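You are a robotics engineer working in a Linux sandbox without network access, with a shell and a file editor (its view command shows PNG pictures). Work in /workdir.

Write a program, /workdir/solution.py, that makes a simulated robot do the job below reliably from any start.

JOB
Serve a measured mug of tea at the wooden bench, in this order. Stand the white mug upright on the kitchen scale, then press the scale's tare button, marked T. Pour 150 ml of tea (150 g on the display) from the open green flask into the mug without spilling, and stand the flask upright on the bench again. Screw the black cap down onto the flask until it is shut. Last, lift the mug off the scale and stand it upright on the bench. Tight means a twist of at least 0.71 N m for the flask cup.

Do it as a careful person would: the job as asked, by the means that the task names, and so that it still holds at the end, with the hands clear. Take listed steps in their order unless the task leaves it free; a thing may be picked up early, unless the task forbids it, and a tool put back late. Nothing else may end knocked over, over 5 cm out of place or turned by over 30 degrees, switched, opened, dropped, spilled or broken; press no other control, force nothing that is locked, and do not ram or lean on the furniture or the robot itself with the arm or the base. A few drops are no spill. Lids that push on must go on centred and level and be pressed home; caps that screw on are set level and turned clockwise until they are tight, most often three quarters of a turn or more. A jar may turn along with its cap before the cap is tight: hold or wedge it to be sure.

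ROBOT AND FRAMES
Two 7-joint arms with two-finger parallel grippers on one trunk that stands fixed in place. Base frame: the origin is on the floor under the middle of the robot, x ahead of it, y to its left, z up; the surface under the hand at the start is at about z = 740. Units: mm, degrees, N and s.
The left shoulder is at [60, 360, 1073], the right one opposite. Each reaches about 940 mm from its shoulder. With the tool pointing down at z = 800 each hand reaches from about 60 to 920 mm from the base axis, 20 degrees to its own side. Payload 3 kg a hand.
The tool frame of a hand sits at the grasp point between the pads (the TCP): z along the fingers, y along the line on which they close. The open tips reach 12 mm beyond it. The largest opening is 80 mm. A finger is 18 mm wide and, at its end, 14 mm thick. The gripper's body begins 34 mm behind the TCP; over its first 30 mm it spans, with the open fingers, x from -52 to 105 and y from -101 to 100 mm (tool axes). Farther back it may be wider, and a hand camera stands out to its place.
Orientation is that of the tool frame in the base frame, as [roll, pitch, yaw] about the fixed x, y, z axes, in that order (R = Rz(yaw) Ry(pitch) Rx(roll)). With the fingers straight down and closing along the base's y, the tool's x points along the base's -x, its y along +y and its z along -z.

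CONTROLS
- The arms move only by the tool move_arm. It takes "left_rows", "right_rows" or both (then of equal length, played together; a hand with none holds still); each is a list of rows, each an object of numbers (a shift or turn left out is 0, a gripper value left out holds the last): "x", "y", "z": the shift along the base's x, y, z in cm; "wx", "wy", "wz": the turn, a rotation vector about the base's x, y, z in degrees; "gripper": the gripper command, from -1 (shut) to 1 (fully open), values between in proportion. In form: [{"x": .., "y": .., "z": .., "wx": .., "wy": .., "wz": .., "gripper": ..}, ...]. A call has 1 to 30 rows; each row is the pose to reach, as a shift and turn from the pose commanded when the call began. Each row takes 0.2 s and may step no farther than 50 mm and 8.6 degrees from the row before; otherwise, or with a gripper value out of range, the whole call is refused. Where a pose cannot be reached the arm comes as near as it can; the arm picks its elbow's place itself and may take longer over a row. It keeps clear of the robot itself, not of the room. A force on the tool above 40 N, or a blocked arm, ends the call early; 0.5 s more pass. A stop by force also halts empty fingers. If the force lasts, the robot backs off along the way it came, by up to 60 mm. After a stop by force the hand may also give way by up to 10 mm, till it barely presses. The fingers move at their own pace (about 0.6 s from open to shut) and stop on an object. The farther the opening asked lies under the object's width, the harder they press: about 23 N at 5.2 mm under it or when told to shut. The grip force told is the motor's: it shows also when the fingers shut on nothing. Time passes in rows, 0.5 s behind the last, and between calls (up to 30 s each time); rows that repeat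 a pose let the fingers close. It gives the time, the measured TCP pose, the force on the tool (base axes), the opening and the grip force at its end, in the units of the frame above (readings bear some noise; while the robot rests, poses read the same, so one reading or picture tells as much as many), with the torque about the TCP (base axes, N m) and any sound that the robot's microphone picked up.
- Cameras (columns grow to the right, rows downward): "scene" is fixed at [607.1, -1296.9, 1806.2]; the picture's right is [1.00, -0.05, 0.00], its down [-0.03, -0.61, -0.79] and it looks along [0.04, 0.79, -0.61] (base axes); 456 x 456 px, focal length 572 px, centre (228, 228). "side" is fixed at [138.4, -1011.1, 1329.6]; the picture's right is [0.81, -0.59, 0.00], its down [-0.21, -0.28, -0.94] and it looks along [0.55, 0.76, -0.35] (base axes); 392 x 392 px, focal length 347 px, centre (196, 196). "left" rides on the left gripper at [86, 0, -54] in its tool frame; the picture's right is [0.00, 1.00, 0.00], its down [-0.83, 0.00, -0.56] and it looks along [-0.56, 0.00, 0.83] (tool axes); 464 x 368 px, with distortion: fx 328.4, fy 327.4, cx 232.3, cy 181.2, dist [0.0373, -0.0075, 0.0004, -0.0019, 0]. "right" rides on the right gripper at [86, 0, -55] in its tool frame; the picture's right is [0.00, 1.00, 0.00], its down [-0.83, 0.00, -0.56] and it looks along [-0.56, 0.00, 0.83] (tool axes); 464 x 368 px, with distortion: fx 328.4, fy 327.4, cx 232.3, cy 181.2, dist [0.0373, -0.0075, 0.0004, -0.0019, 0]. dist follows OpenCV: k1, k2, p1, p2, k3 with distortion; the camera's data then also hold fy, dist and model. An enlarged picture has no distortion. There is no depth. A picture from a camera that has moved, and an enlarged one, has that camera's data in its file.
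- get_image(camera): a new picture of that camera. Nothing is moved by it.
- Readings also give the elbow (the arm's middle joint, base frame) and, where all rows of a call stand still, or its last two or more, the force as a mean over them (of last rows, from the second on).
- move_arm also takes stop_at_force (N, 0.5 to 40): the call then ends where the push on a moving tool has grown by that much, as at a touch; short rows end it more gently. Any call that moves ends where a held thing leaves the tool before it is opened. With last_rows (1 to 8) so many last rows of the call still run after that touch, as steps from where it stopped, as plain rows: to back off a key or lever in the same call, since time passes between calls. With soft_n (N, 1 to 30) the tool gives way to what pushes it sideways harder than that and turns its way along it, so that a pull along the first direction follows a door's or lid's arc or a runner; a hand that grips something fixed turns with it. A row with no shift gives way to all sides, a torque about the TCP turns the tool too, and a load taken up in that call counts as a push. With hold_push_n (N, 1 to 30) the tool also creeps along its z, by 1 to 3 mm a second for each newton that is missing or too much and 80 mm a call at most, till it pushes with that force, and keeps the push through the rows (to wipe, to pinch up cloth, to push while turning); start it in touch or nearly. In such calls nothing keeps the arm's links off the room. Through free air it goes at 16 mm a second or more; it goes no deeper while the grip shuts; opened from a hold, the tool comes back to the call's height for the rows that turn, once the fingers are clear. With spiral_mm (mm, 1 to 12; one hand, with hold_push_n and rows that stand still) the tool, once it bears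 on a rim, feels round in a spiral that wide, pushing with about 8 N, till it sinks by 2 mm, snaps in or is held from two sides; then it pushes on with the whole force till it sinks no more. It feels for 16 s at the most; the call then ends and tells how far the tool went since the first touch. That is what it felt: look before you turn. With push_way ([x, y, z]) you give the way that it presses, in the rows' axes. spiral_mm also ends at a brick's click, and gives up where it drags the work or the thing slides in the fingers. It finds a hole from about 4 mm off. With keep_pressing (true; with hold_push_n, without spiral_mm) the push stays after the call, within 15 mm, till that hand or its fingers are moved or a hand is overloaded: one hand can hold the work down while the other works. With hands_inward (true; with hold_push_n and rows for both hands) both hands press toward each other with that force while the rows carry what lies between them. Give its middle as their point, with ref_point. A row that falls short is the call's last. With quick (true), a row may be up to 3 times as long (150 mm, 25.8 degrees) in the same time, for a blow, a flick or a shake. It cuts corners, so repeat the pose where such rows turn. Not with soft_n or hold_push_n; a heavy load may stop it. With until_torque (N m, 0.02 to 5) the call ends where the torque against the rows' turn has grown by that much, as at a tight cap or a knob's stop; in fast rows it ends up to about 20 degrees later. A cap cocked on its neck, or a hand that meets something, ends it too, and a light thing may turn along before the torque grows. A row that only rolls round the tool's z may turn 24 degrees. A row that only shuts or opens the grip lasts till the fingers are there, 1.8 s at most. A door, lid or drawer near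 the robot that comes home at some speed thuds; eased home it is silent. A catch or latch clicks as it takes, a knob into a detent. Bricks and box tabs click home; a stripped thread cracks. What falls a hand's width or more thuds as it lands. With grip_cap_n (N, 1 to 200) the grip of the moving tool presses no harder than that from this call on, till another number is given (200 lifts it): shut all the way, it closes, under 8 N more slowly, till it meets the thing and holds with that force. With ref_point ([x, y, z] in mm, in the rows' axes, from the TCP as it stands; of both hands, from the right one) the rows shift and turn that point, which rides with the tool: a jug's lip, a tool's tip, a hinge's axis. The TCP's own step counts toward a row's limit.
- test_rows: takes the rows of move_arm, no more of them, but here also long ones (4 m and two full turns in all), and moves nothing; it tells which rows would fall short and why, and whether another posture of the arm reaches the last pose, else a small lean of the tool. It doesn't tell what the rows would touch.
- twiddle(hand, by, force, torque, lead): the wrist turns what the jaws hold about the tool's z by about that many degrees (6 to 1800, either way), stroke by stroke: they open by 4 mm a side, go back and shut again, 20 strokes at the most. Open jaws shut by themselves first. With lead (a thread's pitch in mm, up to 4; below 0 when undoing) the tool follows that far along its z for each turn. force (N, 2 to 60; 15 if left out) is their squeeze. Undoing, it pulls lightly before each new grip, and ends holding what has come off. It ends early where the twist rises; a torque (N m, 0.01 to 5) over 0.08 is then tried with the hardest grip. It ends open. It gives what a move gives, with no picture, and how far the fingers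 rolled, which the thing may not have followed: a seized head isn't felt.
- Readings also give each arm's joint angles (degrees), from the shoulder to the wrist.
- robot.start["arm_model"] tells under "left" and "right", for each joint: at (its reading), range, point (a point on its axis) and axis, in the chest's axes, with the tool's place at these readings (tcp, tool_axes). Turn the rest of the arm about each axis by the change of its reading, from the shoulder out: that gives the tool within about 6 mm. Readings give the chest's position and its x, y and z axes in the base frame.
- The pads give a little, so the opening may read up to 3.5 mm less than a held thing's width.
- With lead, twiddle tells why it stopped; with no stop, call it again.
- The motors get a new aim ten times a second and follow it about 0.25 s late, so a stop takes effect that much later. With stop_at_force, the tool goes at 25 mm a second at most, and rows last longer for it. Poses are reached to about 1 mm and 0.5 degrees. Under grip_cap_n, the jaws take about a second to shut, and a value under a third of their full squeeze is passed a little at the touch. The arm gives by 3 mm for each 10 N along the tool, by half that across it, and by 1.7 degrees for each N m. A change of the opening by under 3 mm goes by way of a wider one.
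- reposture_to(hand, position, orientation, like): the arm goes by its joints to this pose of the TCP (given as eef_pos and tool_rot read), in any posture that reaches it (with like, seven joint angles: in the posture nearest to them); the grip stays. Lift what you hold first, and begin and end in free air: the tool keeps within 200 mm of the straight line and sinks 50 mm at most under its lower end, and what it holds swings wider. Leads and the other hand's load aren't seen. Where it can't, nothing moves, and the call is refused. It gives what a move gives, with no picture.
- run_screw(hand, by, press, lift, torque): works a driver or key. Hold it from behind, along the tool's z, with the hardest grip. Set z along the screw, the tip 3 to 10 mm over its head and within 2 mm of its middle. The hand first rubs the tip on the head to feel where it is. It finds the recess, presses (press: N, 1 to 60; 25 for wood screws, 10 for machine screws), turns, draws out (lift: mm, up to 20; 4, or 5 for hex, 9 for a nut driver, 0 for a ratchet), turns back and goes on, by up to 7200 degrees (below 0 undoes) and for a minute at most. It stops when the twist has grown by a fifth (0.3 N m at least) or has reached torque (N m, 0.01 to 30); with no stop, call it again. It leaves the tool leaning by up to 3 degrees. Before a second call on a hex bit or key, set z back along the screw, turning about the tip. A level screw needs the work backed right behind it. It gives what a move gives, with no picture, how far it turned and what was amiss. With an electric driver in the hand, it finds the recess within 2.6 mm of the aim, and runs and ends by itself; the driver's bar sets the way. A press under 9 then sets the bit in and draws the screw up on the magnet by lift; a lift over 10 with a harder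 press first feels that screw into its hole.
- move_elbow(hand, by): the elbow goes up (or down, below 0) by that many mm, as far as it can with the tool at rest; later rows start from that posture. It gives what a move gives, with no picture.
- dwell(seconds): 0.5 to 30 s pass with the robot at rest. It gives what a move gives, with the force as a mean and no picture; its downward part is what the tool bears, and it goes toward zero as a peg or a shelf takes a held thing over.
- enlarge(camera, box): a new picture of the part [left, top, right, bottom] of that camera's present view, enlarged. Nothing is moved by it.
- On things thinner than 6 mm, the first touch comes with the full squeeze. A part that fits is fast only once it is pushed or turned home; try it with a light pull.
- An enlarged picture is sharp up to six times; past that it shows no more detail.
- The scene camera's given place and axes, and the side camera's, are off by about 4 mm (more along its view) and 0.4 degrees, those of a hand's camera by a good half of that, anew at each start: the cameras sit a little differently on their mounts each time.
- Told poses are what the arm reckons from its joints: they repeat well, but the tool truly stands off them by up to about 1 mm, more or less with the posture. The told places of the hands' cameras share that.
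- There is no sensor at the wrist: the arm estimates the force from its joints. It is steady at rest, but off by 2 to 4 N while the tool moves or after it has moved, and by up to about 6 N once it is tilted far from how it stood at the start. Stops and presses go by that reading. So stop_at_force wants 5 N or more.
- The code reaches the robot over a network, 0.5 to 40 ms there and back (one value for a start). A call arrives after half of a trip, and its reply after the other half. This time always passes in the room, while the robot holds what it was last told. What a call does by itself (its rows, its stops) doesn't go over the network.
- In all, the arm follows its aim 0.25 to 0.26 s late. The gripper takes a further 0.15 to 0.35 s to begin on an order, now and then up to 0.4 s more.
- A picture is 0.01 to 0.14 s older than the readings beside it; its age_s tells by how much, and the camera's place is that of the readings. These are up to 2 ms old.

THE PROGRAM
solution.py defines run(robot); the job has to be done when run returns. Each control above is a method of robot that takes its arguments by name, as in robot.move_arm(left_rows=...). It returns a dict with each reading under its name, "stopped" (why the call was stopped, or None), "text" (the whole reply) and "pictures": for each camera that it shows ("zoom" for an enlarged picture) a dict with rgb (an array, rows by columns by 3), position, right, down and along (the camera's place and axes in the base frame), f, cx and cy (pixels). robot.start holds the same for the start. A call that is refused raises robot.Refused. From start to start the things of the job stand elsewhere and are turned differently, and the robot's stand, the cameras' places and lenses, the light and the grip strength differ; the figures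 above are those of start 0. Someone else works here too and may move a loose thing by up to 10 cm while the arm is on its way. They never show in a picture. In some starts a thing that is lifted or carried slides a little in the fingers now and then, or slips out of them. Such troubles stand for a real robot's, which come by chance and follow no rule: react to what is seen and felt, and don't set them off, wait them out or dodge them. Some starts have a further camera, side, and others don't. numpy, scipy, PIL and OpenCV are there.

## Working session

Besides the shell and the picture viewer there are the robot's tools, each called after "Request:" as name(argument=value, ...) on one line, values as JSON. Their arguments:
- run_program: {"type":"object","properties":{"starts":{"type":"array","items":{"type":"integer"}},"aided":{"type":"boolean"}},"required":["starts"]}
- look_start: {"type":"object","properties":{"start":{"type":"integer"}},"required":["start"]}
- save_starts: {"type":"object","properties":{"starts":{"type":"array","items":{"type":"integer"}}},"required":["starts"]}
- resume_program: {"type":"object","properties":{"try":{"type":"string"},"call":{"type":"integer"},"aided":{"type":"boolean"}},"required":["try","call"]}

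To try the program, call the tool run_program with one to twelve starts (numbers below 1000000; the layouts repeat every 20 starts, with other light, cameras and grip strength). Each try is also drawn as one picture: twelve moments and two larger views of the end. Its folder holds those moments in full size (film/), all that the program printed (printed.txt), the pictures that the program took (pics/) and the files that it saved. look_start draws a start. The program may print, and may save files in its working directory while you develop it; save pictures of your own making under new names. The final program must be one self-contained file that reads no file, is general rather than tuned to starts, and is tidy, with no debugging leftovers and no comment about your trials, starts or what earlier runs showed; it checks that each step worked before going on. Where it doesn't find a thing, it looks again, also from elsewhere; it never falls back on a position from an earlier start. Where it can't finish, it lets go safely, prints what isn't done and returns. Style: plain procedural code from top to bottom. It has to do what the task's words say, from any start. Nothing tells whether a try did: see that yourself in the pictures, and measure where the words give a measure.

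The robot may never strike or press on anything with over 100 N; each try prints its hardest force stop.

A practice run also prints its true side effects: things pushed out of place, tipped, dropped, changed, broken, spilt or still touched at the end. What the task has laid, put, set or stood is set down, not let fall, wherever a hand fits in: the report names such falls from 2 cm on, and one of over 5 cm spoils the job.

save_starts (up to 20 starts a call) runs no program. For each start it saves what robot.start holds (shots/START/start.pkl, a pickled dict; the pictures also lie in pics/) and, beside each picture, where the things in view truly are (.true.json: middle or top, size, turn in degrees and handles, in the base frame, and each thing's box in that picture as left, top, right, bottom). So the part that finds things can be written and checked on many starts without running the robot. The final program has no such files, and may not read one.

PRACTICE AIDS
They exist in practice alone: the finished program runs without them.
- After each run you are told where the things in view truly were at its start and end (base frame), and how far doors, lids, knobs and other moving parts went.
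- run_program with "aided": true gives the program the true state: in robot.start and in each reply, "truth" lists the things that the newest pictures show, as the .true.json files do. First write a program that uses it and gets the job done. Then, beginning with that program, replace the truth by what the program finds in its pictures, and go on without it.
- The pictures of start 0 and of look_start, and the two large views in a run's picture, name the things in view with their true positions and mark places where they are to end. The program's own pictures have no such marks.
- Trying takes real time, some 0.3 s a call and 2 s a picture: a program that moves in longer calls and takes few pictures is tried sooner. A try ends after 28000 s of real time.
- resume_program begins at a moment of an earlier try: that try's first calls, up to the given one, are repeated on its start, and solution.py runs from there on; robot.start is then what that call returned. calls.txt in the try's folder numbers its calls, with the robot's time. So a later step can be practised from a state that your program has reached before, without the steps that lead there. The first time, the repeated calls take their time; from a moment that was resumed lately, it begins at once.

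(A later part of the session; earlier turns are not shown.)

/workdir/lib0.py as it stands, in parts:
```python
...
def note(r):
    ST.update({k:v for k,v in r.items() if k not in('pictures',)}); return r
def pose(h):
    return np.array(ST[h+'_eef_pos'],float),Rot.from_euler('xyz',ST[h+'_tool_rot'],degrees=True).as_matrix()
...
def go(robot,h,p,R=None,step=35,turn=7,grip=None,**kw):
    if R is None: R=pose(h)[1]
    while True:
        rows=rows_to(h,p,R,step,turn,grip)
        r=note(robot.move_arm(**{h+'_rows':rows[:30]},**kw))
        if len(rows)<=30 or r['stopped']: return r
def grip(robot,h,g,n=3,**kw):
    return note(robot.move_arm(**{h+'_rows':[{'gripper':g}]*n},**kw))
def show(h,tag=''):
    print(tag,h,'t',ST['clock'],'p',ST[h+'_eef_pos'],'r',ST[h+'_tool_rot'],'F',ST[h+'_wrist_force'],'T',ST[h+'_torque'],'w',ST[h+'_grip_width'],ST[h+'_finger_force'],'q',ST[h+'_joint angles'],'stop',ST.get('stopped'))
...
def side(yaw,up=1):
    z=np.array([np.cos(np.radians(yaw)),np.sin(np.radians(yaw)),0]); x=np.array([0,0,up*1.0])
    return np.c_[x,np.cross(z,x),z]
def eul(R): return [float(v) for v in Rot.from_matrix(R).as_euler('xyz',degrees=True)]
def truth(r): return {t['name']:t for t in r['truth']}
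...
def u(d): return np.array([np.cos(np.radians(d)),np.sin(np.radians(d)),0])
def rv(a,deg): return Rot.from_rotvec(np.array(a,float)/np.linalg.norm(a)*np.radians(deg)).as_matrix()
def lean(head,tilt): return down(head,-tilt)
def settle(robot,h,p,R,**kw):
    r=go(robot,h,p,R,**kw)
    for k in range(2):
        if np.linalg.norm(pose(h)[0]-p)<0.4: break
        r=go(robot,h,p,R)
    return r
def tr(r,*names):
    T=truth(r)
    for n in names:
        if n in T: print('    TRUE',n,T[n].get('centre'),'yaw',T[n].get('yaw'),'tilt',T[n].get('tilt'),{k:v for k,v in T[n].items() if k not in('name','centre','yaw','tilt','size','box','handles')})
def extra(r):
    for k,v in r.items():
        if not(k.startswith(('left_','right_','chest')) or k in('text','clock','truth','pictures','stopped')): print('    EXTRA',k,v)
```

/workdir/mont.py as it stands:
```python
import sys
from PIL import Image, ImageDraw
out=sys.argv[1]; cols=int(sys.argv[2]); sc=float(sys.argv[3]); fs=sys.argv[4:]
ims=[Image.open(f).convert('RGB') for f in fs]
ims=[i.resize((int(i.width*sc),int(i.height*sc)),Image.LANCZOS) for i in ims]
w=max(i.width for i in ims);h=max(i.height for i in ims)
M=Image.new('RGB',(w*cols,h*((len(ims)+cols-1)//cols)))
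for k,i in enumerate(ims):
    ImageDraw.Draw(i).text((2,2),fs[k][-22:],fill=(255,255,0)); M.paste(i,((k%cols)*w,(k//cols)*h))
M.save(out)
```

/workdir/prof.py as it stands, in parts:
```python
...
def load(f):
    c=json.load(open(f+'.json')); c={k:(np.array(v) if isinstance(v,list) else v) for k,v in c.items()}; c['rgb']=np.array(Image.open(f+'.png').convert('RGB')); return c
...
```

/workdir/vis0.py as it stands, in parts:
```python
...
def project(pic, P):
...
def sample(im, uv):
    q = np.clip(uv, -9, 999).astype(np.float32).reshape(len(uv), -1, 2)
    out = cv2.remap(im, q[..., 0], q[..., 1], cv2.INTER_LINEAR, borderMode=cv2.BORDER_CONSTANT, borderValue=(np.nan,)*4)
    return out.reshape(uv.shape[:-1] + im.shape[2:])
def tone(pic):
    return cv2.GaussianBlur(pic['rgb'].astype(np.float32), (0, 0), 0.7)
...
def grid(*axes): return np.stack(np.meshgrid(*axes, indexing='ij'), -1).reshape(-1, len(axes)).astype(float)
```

```bash
cd /workdir
cat lib0.py > solution.py; cat >> solution.py <<'E'
def axis(r):
    t=truth(r)['mug']; return np.r_[np.array(t['centre'][:2]),0]-19*u(t['yaw']),t['yaw']
def px(pic,P):
    d=P-pic['position']; return np.array([pic['cx']+pic['f']*(d@pic['right'])/(d@pic['along']),pic['cy']+pic['f']*(d@pic['down'])/(d@pic['along'])])
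def pour_pose(m,th,psi=-55):
    d=u(psi+90); r=rv(np.cross(Z,d),th); lip=128*Z+5*u(psi)+25*d
    L=m-14*d+Z*(853+np.interp(th,[0,30,45,65,90],[170,125,88,52,35]))-d*np.interp(th,[0,30,50,60],[105,45,8,0])
    return L-r@lip,r@side(psi)
def run(robot):
    r=note(robot.start); T=truth(r); pan=np.array(T['kitchen scale pan']['top'])
    h='right'; a,y=axis(r); R=lean(0,25); g=a+37*u(90)-2*u(0)+823*Z
    r=go(robot,h,g+[0,0,90],R,grip=-0.1)
    r=settle(robot,h,g-40*R[:,2],R); show(h,'pre')
    r=go(robot,h,g,R,step=5,stop_at_force=8)
    r=grip(robot,h,-1); show(h,'shut'); tr(r,'mug')
    r=go(robot,h,g+45*Z,R,step=15); tr(r,'mug');  robot.get_image(camera=h)
    m=np.r_[pan[:2],0]; R=lean(25,25); g=m+37*u(115)-2*u(25)+841*Z
    r=go(robot,h,g+27*Z,R,step=25); show(h,'over'); tr(r,'mug')
    r=go(robot,h,g-5*Z,R,step=4,stop_at_force=6); show(h,'down'); tr(r,'mug')
    r=grip(robot,h,-0.1); tr(r,'mug'); m,y=axis(r)
    r=go(robot,h,pose(h)[0]-70*R[:,2],R,step=15); robot.get_image(camera=h)
    b=np.array(T['kitchen scale tare button']['handles'][0]); R=lean(25,10)
    r=go(robot,h,b+[-15,-5,130],R,grip=-1); robot.get_image(camera=h)
    r=settle(robot,h,b-25*R[:,2],R)
    r=go(robot,h,b-6*R[:,2],R,step=2,stop_at_force=6); show(h,'press'); extra(r)
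    r=go(robot,h,b+[-15,-5,130],R,grip=1); robot.get_image(camera=h)
    r=go(robot,h,m+[-60,-290,900],lean(100,18)); show(h,'watch'); robot.get_image(camera=h)
    h='left'; f=np.array(T['vacuum flask']['centre']); R=side(-55); g=np.r_[f[:2],740+125]-5*R[:,2]
    r=go(robot,h,g-120*R[:,2]+150*Z,R)
    r=settle(robot,h,g-70*R[:,2],R)
    r=go(robot,h,g,R,step=5,stop_at_force=8)
    r=grip(robot,h,-1); show(h,'shut')
    r=go(robot,h,g+130*Z,R,step=15)
    p,R=pour_pose(m,0)
    r=go(robot,h,np.r_[p[:2],g[2]+130],R,step=20)
    r=go(robot,h,p,R,step=20); show(h,'0'); robot.get_image(camera='right')
    for th in [10,20,30,40]:
        p,R=pour_pose(m,th); r=go(robot,h,p,R,step=15,turn=4); show(h,str(th)); tr(r,'vacuum flask')
    for th in range(44,76,2):
        p,R=pour_pose(m,th); r=go(robot,h,p,R,step=15,turn=1); show(h,str(th)); extra(r)
        r=note(robot.dwell(seconds=1)); tr(r,'vacuum flask','mug','kitchen scale')
        pic=robot.get_image(camera='right')['pictures']['right']
    robot.get_image(camera='scene'); robot.get_image(camera='side')
E
```

```text
(no output)
```

Request:
run_program(starts=[0], aided=true)

```text
start 0: the program ran to its end; ended at 97 s after 87 calls; force stops 0; side effects: flask tipped; flask is still touched; picture: runs/005_start0/film.png
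truly, at the start (base frame, mm): mug middle [518.0, -269.0, 787.0], turned -147.0 degrees; kitchen scale pan top [798.0, -2.0, 758.0], turned -90.0 degrees; kitchen scale tare button middle [694.0, -57.0, 759.0], slid to -0.0 (shut 0.0, open 2.0); vacuum flask middle [779.0, 238.0, 866.0], turned 141.0 degrees; side bench top [740.0, 0.0, 740.0], turned 90.0 degrees; flask cup middle [620.0, 300.0, 773.0], turned 90.0 degrees
truly, at the end (base frame, mm): mug middle [789.0, -14.0, 805.0], turned -120.0 degrees; kitchen scale pan top [798.0, -2.0, 758.0], turned -90.0 degrees; kitchen scale tare button middle [694.0, -57.0, 759.0], slid to -0.0 (shut 0.0, open 2.0); vacuum flask middle [682.0, -80.0, 887.0], turned 129.0 degrees; side bench top [740.0, 0.0, 740.0], turned 90.0 degrees; kitchen scale middle [780.0, -2.0, 749.0], turned -90.0 degrees; flask cup middle [620.0, 300.0, 773.0], turned 90.0 degrees
truly, parts that move: kitchen scale tare button slides from 0 (shut) to 2 (open) mm: -0 at the start, -0 to 1.6 on the way, -0 at the end
3.0, -11.0] T [-0.13, -0.31, 0.22] w 73.7 23.0 q [6.4, 49.2, 26.3, 100.6, 142.4, 52.0, 68.7] stop None
    EXTRA left joints allow a turn about the tool's z of [300.0, -90.0]
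    TRUE vacuum flask [685.0, -78.0, 876.0] yaw 132.0 tilt 66 {'foot_top_z': [781.0, 970.0]}
    TRUE mug [789.0, -14.0, 805.0] yaw -120.0 tilt 0 {'foot_top_z': [758.0, 853.0]}
    TRUE kitchen scale [780.0, -2.0, 749.0] yaw -90.0 tilt 0 {'foot_top_z': [740.0, 758.0]}
68 left t 87.4 p [679.0, -74.6, 878.3] r [89.8, -21.7, 35.1] F [-1.0, 2.9, -10.8] T [-0.11, -0.21, 0.19] w 73.7 23.4 q [5.8, 48.9, 27.0, 101.2, 142.5, 52.0, 70.7] stop None
    EXTRA left joints allow a turn about the tool's z of [310.0, -90.0]
    TRUE vacuum flask [683.0, -78.0, 879.0] yaw 131.0 tilt 68 {'foot_top_z': [788.0, 969.0]}
    TRUE mug [789.0, -14.0, 805.0] yaw -120.0 tilt 0 {'foot_top_z': [758.0, 853.0]}
    TRUE kitchen scale [780.0, -2.0, 749.0] yaw -90.0 tilt 0 {'foot_top_z': [740.0, 758.0]}
70 left t 89.8 p [679.3, -75.3, 881.2] r [90.0, -20.0, 35.1] F [-1.4, 3.3, -12.3] T [-0.37, -0.34, 0.09] w 73.7 23.2 q [5.5, 48.7, 27.5, 101.1, 142.5, 51.5, 72.3] stop None
    EXTRA left joints allow a turn about the tool's z of [310.0, -90.0]
    TRUE vacuum flask [683.0, -79.0, 881.0] yaw 130.0 tilt 70 {'foot_top_z': [793.0, 969.0]}
    TRUE mug [789.0, -14.0, 805.0] yaw -120.0 tilt 0 {'foot_top_z': [758.0, 853.0]}
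    TRUE kitchen scale [780.0, -2.0, 749.0] yaw -90.0 tilt 0 {'foot_top_z': [740.0, 758.0]}
72 left t 92.4 p [677.2, -75.1, 884.0] r [90.1, -18.1, 35.0] F [-1.3, 1.9, -12.7] T [-0.24, -0.33, 0.42] w 73.7 23.3 q [4.9, 48.3, 28.1, 101.7, 142.6, 51.1, 74.0] stop None
    EXTRA left joints allow a turn about the tool's z of [310.0, -90.0]
    TRUE vacuum flask [681.0, -79.0, 885.0] yaw 130.0 tilt 72 {'foot_top_z': [800.0, 969.0]}
    TRUE mug [789.0, -14.0, 805.0] yaw -120.0 tilt 0 {'foot_top_z': [758.0, 853.0]}
    TRUE kitchen scale [780.0, -2.0, 749.0] yaw -90.0 tilt 0 {'foot_top_z': [740.0, 758.0]}
74 left t 95.1 p [678.5, -76.4, 887.3] r [90.1, -16.2, 35.0] F [-1.5, 1.8, -11.7] T [-0.28, -0.42, 0.34] w 73.7 23.7 q [4.6, 48.2, 28.6, 101.4, 142.4, 50.7, 75.9] stop None
    EXTRA left joints allow a turn about the tool's z of [310.0, -90.0]
    TRUE vacuum flask [682.0, -80.0, 887.0] yaw 129.0 tilt 74 {'foot_top_z': [807.0, 968.0]}
    TRUE mug [789.0, -14.0, 805.0] yaw -120.0 tilt 0 {'foot_top_z': [758.0, 853.0]}
    TRUE kitchen scale [780.0, -2.0, 749.0] yaw -90.0 tilt 0 {'foot_top_z': [740.0, 758.0]}
```

```bash
cd /workdir; cat > pr.sh <<'E'
D=${1:-$(ls -d runs/* | tail -1)}; grep -v "joints allow" $D/printed.txt | sed 's/ r \[[^]]*\]//; s/stopped in row.*/STOP/; s/{.foot_top_z.://' | cut -c1-170
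E
D=$(ls -d runs/* | tail -1); sh pr.sh | head -22; sh pr.sh | grep '^[5-7][0-9] ' | sed -n '1~3p'; cat > disp.py <<'E'
import sys,glob; from vis0 import *; from prof import load; from PIL import Image
D=sys.argv[1]; b=np.array([float(v) for v in sys.argv[2:4]]+[758.5]); ims=[]
for f in sorted(glob.glob(D+'/pics/*_right.png')+glob.glob(D+'/pics/*_zoom.png')):
    c=load(f[:-4]); g=grid(np.arange(20,-20,-0.5),np.arange(95,-15,-0.5),[0]).reshape(80,220,3)+b
    im=np.nan_to_num(sample(c['rgb'].astype(np.float32),project(c,g))).astype(np.uint8); cv2.putText(im,f[-13:-10] if 'right' in f else f[-12:-9],(0,10),0,0.4,(255,0,0)); ims.append(im)
while len(ims)%6: ims.append(ims[0]*0)
Image.fromarray(np.vstack([np.hstack(ims[i:i+6]) for i in range(0,len(ims),6)])).save('pics/d.png')
E
python3 disp.py $D 694 -57; python3 mont.py pics/m.png 4 0.9 $(ls $D/pics/*_right.png | tail -17 | sed -n '1p;2p;6p;9p;13p;17p') $(ls $D/pics/*_s*.png | tail -2); python3 -c "
from PIL import Image
a=Image.open('pics/m.png');b=Image.open('pics/d.png');M=Image.new('RGB',(a.width,a.height+b.height));M.paste(a,(0,0));M.paste(b,(0,a.height));M.save('pics/m.png')"
```

```text
pre right t 4.8 p [514.4, -221.6, 858.8] F [-0.9, 0.9, 0.3] T [-0.15, -0.12, 0.03] w 35.7 0.0 q [5.5, 11.8, 2.1, 143.5, -90.7, 3.4, 97.0] stop None
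shut right t 8.8 p [532.4, -222.4, 823.2] F [-1.6, 1.3, 1.3] T [-0.28, -0.29, -0.02] w 6.3 23.0 q [4.9, 20.0, 2.9, 136.2, -103.6, 4.4, 110.0] stop None
    TRUE mug [520.0, -269.0, 788.0] yaw -145.0 tilt 0  [740.0, 836.0]}
    TRUE mug [520.0, -267.0, 831.0] yaw -145.0 tilt 2  [782.0, 881.0]}
over right t 13.4 p [780.4, 31.0, 868.2] F [0.6, -1.2, -3.6] T [0.2, -0.01, 0.1] w 6.3 22.6 q [8.3, 57.8, 28.0, 73.5, -42.3, 32.0, 26.7] stop None
    TRUE mug [788.0, -15.0, 832.0] yaw -120.0 tilt 2  [782.0, 881.0]}
down right t 15.9 p [780.4, 31.5, 841.9] F [0.0, -0.8, -1.7] T [0.04, -0.13, 0.03] w 6.1 23.1 q [9.2, 60.5, 26.7, 72.3, -42.7, 30.2, 26.4] stop STOP
    TRUE mug [789.0, -15.0, 806.0] yaw -120.0 tilt 1  [757.0, 855.0]}
    TRUE mug [789.0, -14.0, 805.0] yaw -120.0 tilt 0  [758.0, 853.0]}
press right t 26.0 p [692.0, -58.2, 772.4] F [-0.6, -0.5, 1.7] T [0.04, -0.11, 0.11] w 0.0 17.1 q [0.6, 52.4, 27.0, 95.1, -39.9, 31.6, 24.8] stop STOP
    EXTRA heard click
    EXTRA STOP
watch right t 30.2 p [738.9, -287.6, 900.1] F [2.2, -0.1, 0.3] T [-0.02, 0.06, 0.11] w 80.0 0.1 q [-42.9, 55.0, 58.3, 91.9, -31.5, 58.7, -80.7] stop None
shut left t 42.8 p [775.9, 242.6, 865.6] F [-0.1, 3.3, -3.6] T [-0.37, 0.08, 0.23] w 73.7 23.0 q [-4.0, 47.9, 1.2, 99.9, 117.4, 73.1, 27.7] stop None
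0 left t 50.5 p [677.6, -75.7, 894.8] F [-1.5, 1.6, -9.4] T [-0.09, -0.1, 0.39] w 73.7 23.5 q [18.3, 43.2, 13.2, 103.3, 147.2, 56.1, 9.7] stop None
10 left t 51.7 p [676.6, -78.0, 886.9] F [-1.7, 1.8, -10.9] T [-0.32, -0.03, 0.39] w 73.7 23.6 q [16.6, 44.5, 15.3, 102.7, 146.9, 55.6, 18.1] stop None
    TRUE vacuum flask [680.0, -82.0, 888.0] yaw 141.0 tilt 10  [755.0, 1021.0]}
20 left t 52.9 p [675.7, -77.1, 880.5] F [-2.4, 2.2, -10.5] T [-0.39, -0.18, 0.46] w 73.7 22.7 q [14.6, 45.5, 17.4, 102.5, 146.1, 55.1, 27.1] stop None
    TRUE vacuum flask [679.0, -81.0, 882.0] yaw 140.0 tilt 20  [746.0, 1017.0]}
30 left t 54.0 p [676.8, -76.1, 879.8] F [0.1, 1.8, -11.0] T [-0.31, -0.27, 0.16] w 73.7 23.2 q [12.5, 46.4, 19.5, 102.2, 145.3, 55.1, 35.7] stop None
    TRUE vacuum flask [680.0, -80.0, 881.0] yaw 139.0 tilt 30  [748.0, 1014.0]}
40 left t 55.3 p [679.2, -74.8, 871.4] F [-1.9, 3.1, -11.7] T [-0.03, -0.28, 0.32] w 73.7 23.2 q [10.6, 48.1, 21.5, 101.1, 144.2, 54.0, 45.2] stop None
50 left t 64.2 p [684.1, -70.7, 869.4] F [-1.9, 1.7, -12.1] T [-0.17, -0.51, 0.38] w 73.7 22.4 q [8.4, 49.3, 23.4, 100.4, 142.7, 53.7, 54.2] stop None
56 left t 72.0 p [683.8, -72.3, 871.2] F [-1.3, 2.4, -11.2] T [-0.07, -0.21, 0.2] w 73.7 23.2 q [7.4, 49.5, 24.9, 100.2, 142.3, 52.8, 59.6] stop None
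62 left t 79.7 p [681.4, -73.0, 872.5] F [-0.8, 2.6, -9.9] T [-0.09, -0.33, 0.08] w 73.7 23.4 q [7.1, 49.3, 25.2, 100.6, 141.8, 52.8, 65.8] stop None
68 left t 87.4 p [679.0, -74.6, 878.3] F [-1.0, 2.9, -10.8] T [-0.11, -0.21, 0.19] w 73.7 23.4 q [5.8, 48.9, 27.0, 101.2, 142.5, 52.0, 70.7] stop None
74 left t 95.1 p [678.5, -76.4, 887.3] F [-1.5, 1.8, -11.7] T [-0.28, -0.42, 0.34] w 73.7 23.7 q [4.6, 48.2, 28.6, 101.4, 142.4, 50.7, 75.9] stop None
```

View /workdir/pics/m.png

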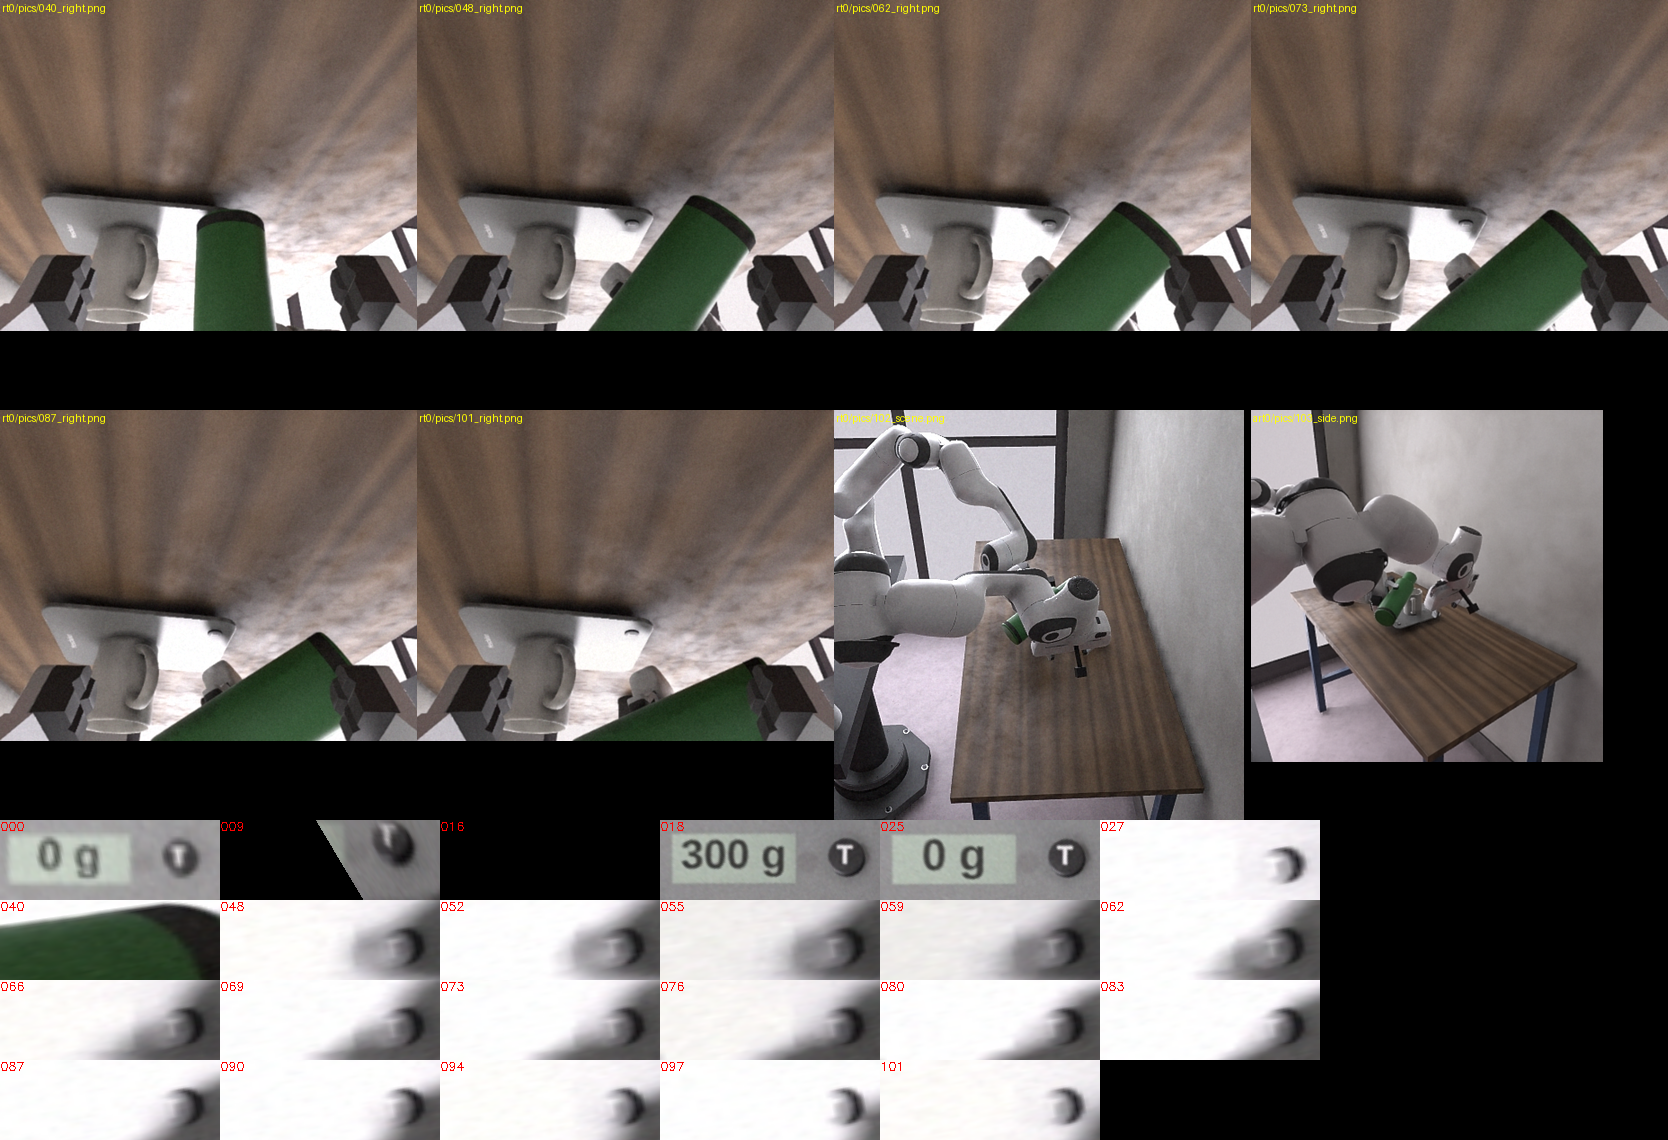

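```bash
cd /workdir
sed -n 18,24p runs/005_start0/calls.txt
cat >> lib0.py <<'E'
def axis(r):
    t=truth(r)['mug']; return np.r_[np.array(t['centre'][:2]),0]-19*u(t['yaw']),t['yaw']
def px(pic,P):
    d=P-pic['position']; return np.array([pic['cx']+pic['f']*(d@pic['right'])/(d@pic['along']),pic['cy']+pic['f']*(d@pic['down'])/(d@pic['along'])])
def view(target,head,elev,dist):
    R=lean(head,56-elev); c=target-dist*(R@[-0.56,0,0.83]); return c-R@[86,0,-54],R
def pour_pose(m,th,psi,hg=135):
    d=u(psi-90); r=rv(np.cross(Z,d),th); lip=(253-hg)*Z+5*u(psi)+25*d
    L=m-14*d-d*np.interp(th,[0,30,50,60],[115,50,10,0]); p=L-r@lip
    t=np.radians(th); p[2]=max(785+hg*np.cos(t)+38*np.sin(t),885,880-(r@lip)[2])
    return p,r@side(psi)
E
cat lib0.py > solution.py; cat >> solution.py <<'E'
def run(robot):
    r=note(robot.start); r=note(robot.dwell(seconds=0.5)); T=truth(robot.get_image(camera='scene')); m,y=axis({'truth':list(T.values())})
    D=np.array([694,-2,758.])
    h='right'; p,R=view(D,45,52,380); r=go(robot,h,p,R); show(h,'watch'); pic=robot.get_image(camera=h)['pictures'][h]
    c=px(pic,D); box=[int(c[0]-60),int(c[1]-48),int(c[0]+60),int(c[1]+48)]
    h='left'; f=np.array([779,238,0.]); R=side(28); g=np.r_[f[:2],740+135]-5*R[:,2]
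    p=g-120*R[:,2]+190*Z
    r=note(robot.reposture_to(hand=h,position=[float(v) for v in p],orientation=eul(R),like=[30,25,-5,125,-135,75,0])); show(h,'flip'); extra(r)
    r=settle(robot,h,g-70*R[:,2],R); show(h,'pre')
    r=go(robot,h,g,R,step=5,stop_at_force=8)
    r=grip(robot,h,-1); show(h,'shut')
    r=go(robot,h,g+50*Z,R,step=15)
    p,R=pour_pose(m,0,18)
    r=go(robot,h,p,R,step=20,turn=3); show(h,'0'); robot.get_image(camera='right')
    for th in [15,30,45,60,66]:
        p,R=pour_pose(m,th,18); r=go(robot,h,p,R,step=15,turn=4); show(h,str(th)); tr(r,'vacuum flask')
    for th in range(70,91,2):
        p,R=pour_pose(m,th,18); r=go(robot,h,p,R,step=15,turn=1); show(h,str(th)); extra(r)
        robot.enlarge(camera='right',box=box)
        r=note(robot.dwell(seconds=2))
        robot.enlarge(camera='right',box=box)
        if th in(76,82,88): robot.get_image(camera='right')
    robot.get_image(camera='scene'); robot.get_image(camera='side'); robot.get_image(camera='left')
E
```

```text
18 23.5 s move_arm
19 26.0 s move_arm
20 27.5 s move_arm
21 27.5 s get_image
22 30.2 s move_arm
23 30.2 s get_image
24 34.9 s move_arm
```

Request:
resume_program(try="runs/005_start0", call=20, aided=true)

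```text
start 0: the program ran to its end; ended at 90 s after 67 calls; force stops 0; side effects: flask tipped; flask is still touched; picture: runs/006_start0/film.png
truly, at the start (base frame, mm): mug middle [518.0, -269.0, 787.0], turned -147.0 degrees; kitchen scale pan top [798.0, -2.0, 758.0], turned -90.0 degrees; kitchen scale tare button middle [694.0, -57.0, 759.0], slid to -0.0 (shut 0.0, open 2.0); vacuum flask middle [779.0, 238.0, 866.0], turned 141.0 degrees; side bench top [740.0, 0.0, 740.0], turned 90.0 degrees; flask cup middle [620.0, 300.0, 773.0], turned 90.0 degrees
truly, at the end (base frame, mm): mug middle [789.0, -14.0, 805.0], turned -120.0 degrees; kitchen scale pan top [798.0, -2.0, 758.0], turned -90.0 degrees; kitchen scale tare button middle [694.0, -57.0, 759.0], slid to -0.0 (shut 0.0, open 2.0); vacuum flask middle [755.0, 136.0, 905.0], turned -161.0 degrees; side bench top [740.0, 0.0, 740.0], turned 90.0 degrees; kitchen scale middle [780.0, -2.0, 749.0], turned -90.0 degrees; flask cup middle [620.0, 300.0, 773.0], turned 90.0 degrees
truly, parts that move: kitchen scale tare button slides from 0 (shut) to 2 (open) mm: -0 at the start, -0 to 1.6 on the way, -0 at the end
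210.0]
72 left t 54.9 p [752.3, 128.2, 884.6] r [-90.0, -18.0, -71.9] F [-0.4, 1.7, -8.3] T [0.15, 0.14, 0.0] w 73.7 22.6 q [59.7, 51.6, -36.5, 102.2, -113.6, 50.5, -86.4] stop None
    EXTRA left joints allow a turn about the tool's z of [120.0, -210.0]
74 left t 58.6 p [752.3, 129.3, 884.7] r [-89.9, -15.7, -71.9] F [-1.3, 1.3, -9.6] T [-0.01, 0.2, 0.0] w 73.7 22.5 q [59.9, 51.6, -36.8, 102.4, -113.5, 50.4, -88.5] stop None
    EXTRA left joints allow a turn about the tool's z of [120.0, -210.0]
76 left t 62.0 p [752.6, 128.3, 885.5] r [-90.1, -13.9, -71.9] F [0.3, 2.0, -10.2] T [-0.02, -0.03, -0.03] w 73.7 23.1 q [60.0, 51.6, -36.9, 102.3, -113.4, 50.1, -90.4] stop None
    EXTRA left joints allow a turn about the tool's z of [120.0, -220.0]
78 left t 65.7 p [751.8, 129.1, 884.1] r [-89.8, -12.3, -72.4] F [-0.4, 0.3, -9.6] T [0.05, 0.0, 0.13] w 73.7 22.7 q [60.2, 51.8, -37.2, 102.5, -114.1, 50.3, -91.1] stop None
    EXTRA left joints allow a turn about the tool's z of [120.0, -220.0]
80 left t 69.3 p [752.1, 129.2, 885.2] r [-90.3, -9.9, -71.9] F [-0.8, 1.7, -10.2] T [0.07, -0.03, -0.06] w 73.7 23.2 q [60.3, 51.7, -37.4, 102.4, -113.3, 49.7, -94.3] stop None
    EXTRA left joints allow a turn about the tool's z of [120.0, -220.0]
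82 left t 72.8 p [752.1, 128.2, 888.4] r [-89.8, -7.8, -72.0] F [0.0, 0.4, -9.0] T [0.05, 0.01, 0.04] w 73.7 22.9 q [60.7, 51.6, -37.7, 102.4, -113.2, 50.0, -96.5] stop None
    EXTRA left joints allow a turn about the tool's z of [110.0, -220.0]
84 left t 76.2 p [752.6, 128.2, 892.1] r [-90.0, -6.3, -72.0] F [-0.4, 1.8, -9.6] T [-0.03, -0.03, -0.13] w 73.7 22.9 q [60.8, 51.1, -38.0, 102.6, -113.2, 49.5, -98.2] stop None
    EXTRA left joints allow a turn about the tool's z of [110.0, -230.0]
86 left t 79.9 p [752.1, 127.7, 897.0] r [-90.0, -3.7, -72.0] F [-1.1, 0.9, -7.1] T [0.08, 0.39, -0.12] w 73.7 23.3 q [61.2, 50.6, -38.5, 102.9, -113.1, 49.2, -101.1] stop None
    EXTRA left joints allow a turn about the tool's z of [110.0, -230.0]
88 left t 83.3 p [752.2, 127.8, 901.3] r [-89.9, -2.2, -72.0] F [-1.9, 0.8, -6.4] T [0.05, 0.18, -0.1] w 73.5 23.2 q [61.5, 50.2, -38.8, 103.1, -113.2, 49.0, -102.8] stop None
    EXTRA left joints allow a turn about the tool's z of [110.0, -230.0]
90 left t 87.0 p [753.3, 126.4, 905.0] r [-89.9, 0.1, -72.0] F [-1.4, 1.5, -7.5] T [0.17, 0.13, -0.02] w 73.5 22.8 q [61.7, 50.0, -39.2, 103.0, -113.0, 48.7, -105.5] stop None
    EXTRA left joints allow a turn about the tool's z of [110.0, -230.0]
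```

```bash
cd /workdir; D=$(ls -d runs/* | tail -1); sh pr.sh | head -16; sh pr.sh | tail -3; cat > cat2.py <<'E'
from PIL import Image
a=Image.open('pics/m.png');b=Image.open('pics/d.png');M=Image.new('RGB',(max(a.width,b.width),a.height+b.height));M.paste(a,(0,0));M.paste(b,(0,a.height));M.save('pics/m.png')
E
python3 disp.py $D 694 -57; python3 mont.py pics/m.png 3 0.9 $(ls $D/pics/*_right.png | tail -4 | sed -n '1p;3p;4p') $(ls $D/pics/*_s*.png | tail -2) $(ls $D/pics/*_left.png | tail -1); python3 cat2.py
```

```text
watch right t 30.0 p [592.9, -105.5, 1009.4] F [0.6, 0.3, -0.5] T [-0.16, 0.0, 0.04] w 80.0 0.0 q [-26.1, 15.0, 53.9, 117.0, -14.2, 51.3, -10.2] stop None
flip left t 33.4 p [668.6, 178.9, 1065.4] F [-0.4, 1.2, -2.2] T [0.38, 0.35, -0.06] w 80.0 0.0 q [63.2, 14.3, -34.9, 125.8, -111.1, 63.1, -35.0] stop None
pre left t 35.8 p [712.8, 202.7, 875.0] F [-1.8, 1.5, -2.6] T [0.32, 0.22, -0.03] w 80.0 0.1 q [54.1, 44.5, -30.2, 113.0, -111.7, 59.7, -15.2] stop None
shut left t 40.6 p [774.9, 235.7, 875.4] F [-1.8, 0.5, -2.4] T [0.19, 0.11, -0.05] w 73.7 23.3 q [47.1, 50.4, -31.0, 102.6, -114.1, 54.7, -15.8] stop None
0 left t 43.8 p [746.3, 146.9, 920.1] F [-0.3, 1.3, -9.1] T [0.28, 0.41, 0.16] w 73.7 23.3 q [53.7, 42.1, -30.2, 107.9, -120.5, 54.6, -16.7] stop None
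15 left t 45.2 p [746.8, 145.2, 925.2] F [-2.1, 1.2, -9.4] T [0.2, 0.22, 0.05] w 73.7 23.2 q [56.1, 42.4, -33.1, 107.6, -118.9, 52.4, -31.4] stop None
    TRUE vacuum flask [751.0, 149.0, 917.0] yaw 132.0 tilt 15  [782.0, 1051.0]}
30 left t 46.5 p [748.8, 138.6, 920.6] F [-0.3, 2.0, -9.1] T [0.16, 0.23, -0.02] w 73.7 23.1 q [57.4, 44.5, -34.2, 106.2, -117.2, 52.4, -46.4] stop None
    TRUE vacuum flask [752.0, 144.0, 913.0] yaw 134.0 tilt 30  [778.0, 1047.0]}
45 left t 47.8 p [752.7, 129.1, 907.9] F [-1.4, 1.8, -8.4] T [-0.07, 0.21, 0.1] w 73.7 23.2 q [58.1, 47.2, -34.9, 103.9, -115.6, 51.0, -61.6] stop None
    TRUE vacuum flask [755.0, 137.0, 902.0] yaw 139.0 tilt 45  [777.0, 1026.0]}
60 left t 49.1 p [753.8, 124.1, 884.8] F [-0.7, 1.2, -8.5] T [-0.02, 0.17, 0.13] w 73.7 23.0 q [58.6, 51.2, -35.1, 101.7, -113.6, 51.1, -75.4] stop None
    TRUE vacuum flask [756.0, 133.0, 880.0] yaw 148.0 tilt 60  [774.0, 986.0]}
66 left t 50.0 p [753.2, 125.8, 885.2] F [-1.5, 1.0, -8.3] T [-0.14, 0.14, 0.01] w 73.7 22.7 q [59.1, 51.3, -35.8, 101.9, -113.5, 50.7, -81.2] stop None
86 left t 79.9 p [752.1, 127.7, 897.0] F [-1.1, 0.9, -7.1] T [0.08, 0.39, -0.12] w 73.7 23.3 q [61.2, 50.6, -38.5, 102.9, -113.1, 49.2, -101.1] stop None
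88 left t 83.3 p [752.2, 127.8, 901.3] F [-1.9, 0.8, -6.4] T [0.05, 0.18, -0.1] w 73.5 23.2 q [61.5, 50.2, -38.8, 103.1, -113.2, 49.0, -102.8] stop None
90 left t 87.0 p [753.3, 126.4, 905.0] F [-1.4, 1.5, -7.5] T [0.17, 0.13, -0.02] w 73.5 22.8 q [61.7, 50.0, -39.2, 103.0, -113.0, 48.7, -105.5] stop None
```

View /workdir/pics/m.png

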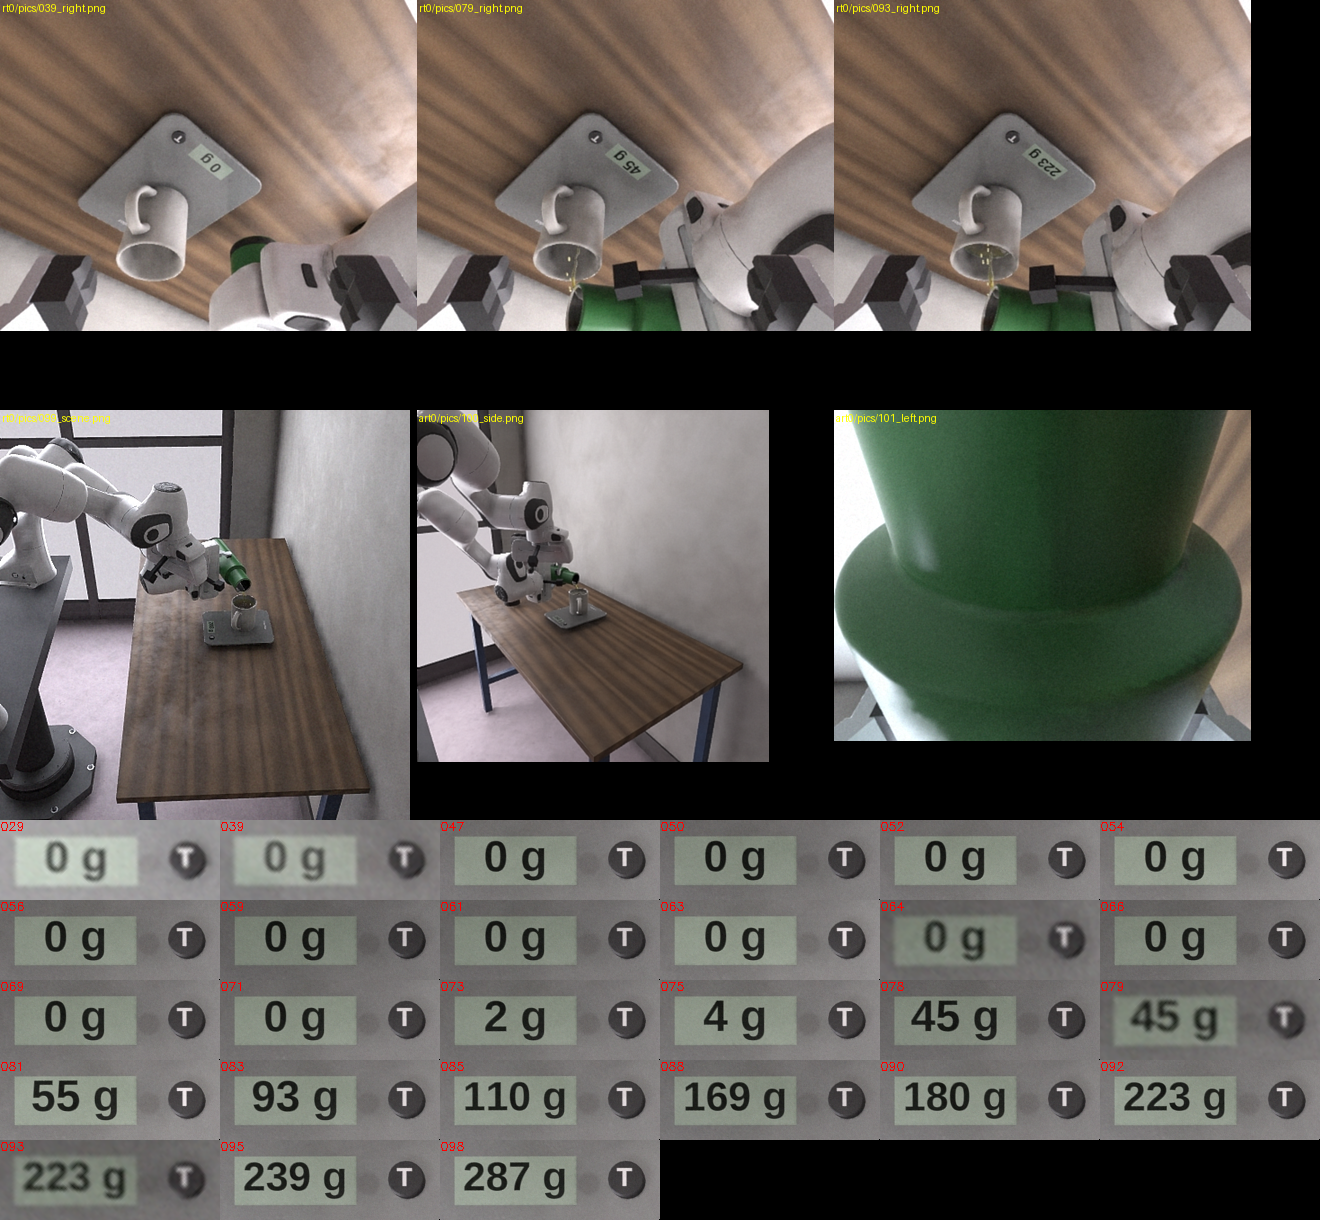

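```bash
cd /workdir
cat > ocr0.py <<'E'
from vis0 import *
def glyphs(pic, lcd, yaw=0.0):
    c, s = np.cos(np.radians(yaw)), np.sin(np.radians(yaw))
    g = grid(np.arange(20, -20, -0.25), np.arange(38, -38, -0.25), [0]) @ np.array([[c, s, 0], [-s, c, 0], [0, 0, 1]])
    im = np.nan_to_num(sample(tone(pic), project(pic, lcd + g.reshape(160, 304, 3))))
    green = cv2.blur(im[..., 1] - (im[..., 0] + im[..., 2]) / 2, (244, 98))
    _, _, _, (x, y) = cv2.minMaxLoc(green[49:-49, 122:-122])
    im = im[y + 6:y + 92, x + 6:x + 238].mean(2)
    paper = cv2.blur(cv2.morphologyEx(im, cv2.MORPH_CLOSE, np.ones((25, 25))), (15, 15))
    ink = 1 - im / np.maximum(paper, 1)
    ink = np.clip(ink / max(np.percentile(ink, 97), 0.1), 0, 1)
    n, lab, st, _ = cv2.connectedComponentsWithStats((ink > 0.55).astype(np.uint8))
    out = []
    for x, y, w, h, area in sorted(st[1:].tolist()):
        if area > 80:
            out.append((x, y, w, h, cv2.resize(ink[y:y + h, x:x + w], (6, 9), interpolation=cv2.INTER_AREA)))
    return out, ink
if __name__=='__main__':
    from prof import load
    lab={47:'0',50:'0',73:'2',75:'4',78:'45',81:'55',83:'93',85:'110',88:'169',90:'180',92:'223',95:'239',98:'287'}
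    T={}
    for k,t in lab.items():
        G,ink=glyphs(load(f'runs/006_start0/pics/{k:03d}_zoom'),np.array([694,-2,758.5]))
        print(t,[g[:4] for g in G])
        for ch,g in zip(t+'g',G): T.setdefault(ch,[]).append(g[4])
    M={ch:np.round(np.mean(v,0)*9) for ch,v in sorted(T.items())}
    for ch,v in M.items(): print(f"    '{ch}': '"+' '.join(''.join(str(int(a)) for a in r) for r in v)+"',")
    A=np.array([v.ravel()/9 for v in M.values()])
    print(np.round(np.sqrt(((A[:,None]-A[None])**2).mean(2)),2))
    print([round(float(np.sqrt(((g-M[ch]/9)**2).mean())),2) for ch,v in T.items() for g in v])
E
python3 ocr0.py; grep -n "" runs/006_start0/calls.txt | sed -n '28,52p' | cut -d: -f2 | tr '\n' ';'
```

```text
0 [(56, 4, 41, 61), (129, 17, 44, 65)]
0 [(55, 3, 41, 61), (129, 17, 43, 65)]
2 [(55, 3, 42, 61), (129, 17, 44, 65)]
4 [(53, 3, 46, 60), (129, 16, 44, 66)]
45 [(29, 3, 47, 60), (80, 3, 43, 61), (155, 16, 43, 66)]
55 [(30, 3, 43, 61), (80, 3, 43, 61), (154, 16, 44, 66)]
93 [(31, 3, 41, 62), (79, 3, 42, 61), (153, 17, 44, 65)]
110 [(17, 6, 37, 56), (62, 6, 38, 56), (105, 6, 39, 57), (174, 19, 40, 60)]
169 [(16, 7, 37, 55), (59, 6, 39, 57), (104, 6, 39, 57), (173, 19, 40, 60)]
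180 [(17, 7, 37, 55), (60, 6, 40, 57), (106, 6, 38, 57), (174, 19, 40, 60)]
223 [(14, 7, 38, 55), (59, 6, 39, 56), (104, 6, 39, 57), (173, 19, 40, 60)]
239 [(14, 6, 38, 56), (59, 6, 39, 57), (104, 6, 39, 57), (173, 19, 40, 60)]
287 [(15, 6, 38, 56), (60, 6, 40, 57), (106, 7, 38, 55), (174, 19, 40, 60)]
    '0': '168861 594494 770077 860068 860068 860068 770077 495494 158851',
    '1': '148710 678810 417810 007810 007810 007810 007810 227822 888888',
    '2': '168861 684496 440078 000286 002882 038720 287100 794333 888888',
    '3': '168861 684596 330087 002484 008961 001387 430068 784487 278872',
    '4': '001881 005981 028581 064481 371481 741581 898998 222582 000481',
    '5': '588884 682221 670100 787861 785596 110078 320078 783496 278861',
    '6': '048861 395495 671011 864651 886596 870078 770068 495386 158862',
    '7': '899988 233387 000482 001860 005820 018600 039400 059200 068100',
    '8': '168861 683395 770186 484483 278871 771187 860078 782286 268861',
    '9': '168851 684495 870077 870078 695598 167568 120077 684594 178850',
    'g': '278657 682288 860068 860058 870078 497678 034258 462176 168762',
[[0.   0.65 0.47 0.38 0.5  0.36 0.25 0.6  0.28 0.25 0.27]
 [0.65 0.   0.45 0.5  0.56 0.56 0.59 0.46 0.59 0.6  0.62]
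 [0.47 0.45 0.   0.34 0.55 0.52 0.49 0.42 0.43 0.42 0.44]
 [0.38 0.5  0.34 0.   0.5  0.38 0.37 0.47 0.27 0.34 0.42]
 [0.5  0.56 0.55 0.5  0.   0.53 0.47 0.56 0.47 0.54 0.54]
 [0.36 0.56 0.52 0.38 0.53 0.   0.27 0.57 0.32 0.34 0.39]
 [0.25 0.59 0.49 0.37 0.47 0.27 0.   0.58 0.24 0.31 0.36]
 [0.6  0.46 0.42 0.47 0.56 0.57 0.58 0.   0.55 0.56 0.55]
 [0.28 0.59 0.43 0.27 0.47 0.32 0.24 0.55 0.   0.29 0.36]
 [0.25 0.6  0.42 0.34 0.54 0.34 0.31 0.56 0.29 0.   0.22]
 [0.27 0.62 0.44 0.42 0.54 0.39 0.36 0.55 0.36 0.22 0.  ]]
[0.05, 0.06, 0.04, 0.04, 0.04, 0.04, 0.04, 0.04, 0.04, 0.03, 0.04, 0.04, 0.03, 0.03, 0.03, 0.03, 0.03, 0.04, 0.04, 0.04, 0.03, 0.03, 0.04, 0.04, 0.04, 0.03, 0.04, 0.04, 0.03, 0.03, 0.03, 0.03, 0.03, 0.03, 0.03, 0.03, 0.03, 0.03, 0.03, 0.03, 0.03]
28 39.3 s move_arm;29 40.6 s move_arm;30 42.1 s move_arm;31 43.8 s move_arm;32 43.8 s get_image;33 45.2 s move_arm;34 46.5 s move_arm;35 47.8 s move_arm;36 49.1 s move_arm;37 50.0 s move_arm;38 51.3 s move_arm;39 51.3 s enlarge;40 53.8 s dwell;41 53.8 s enlarge;42 54.9 s move_arm;43 54.9 s enlarge;44 57.5 s dwell;45 57.5 s enlarge;46 58.6 s move_arm;47 58.6 s enlarge;48 61.1 s dwell;49 61.1 s enlarge;50 62.0 s move_arm;51 62.0 s enlarge;52 64.5 s dwell;
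```

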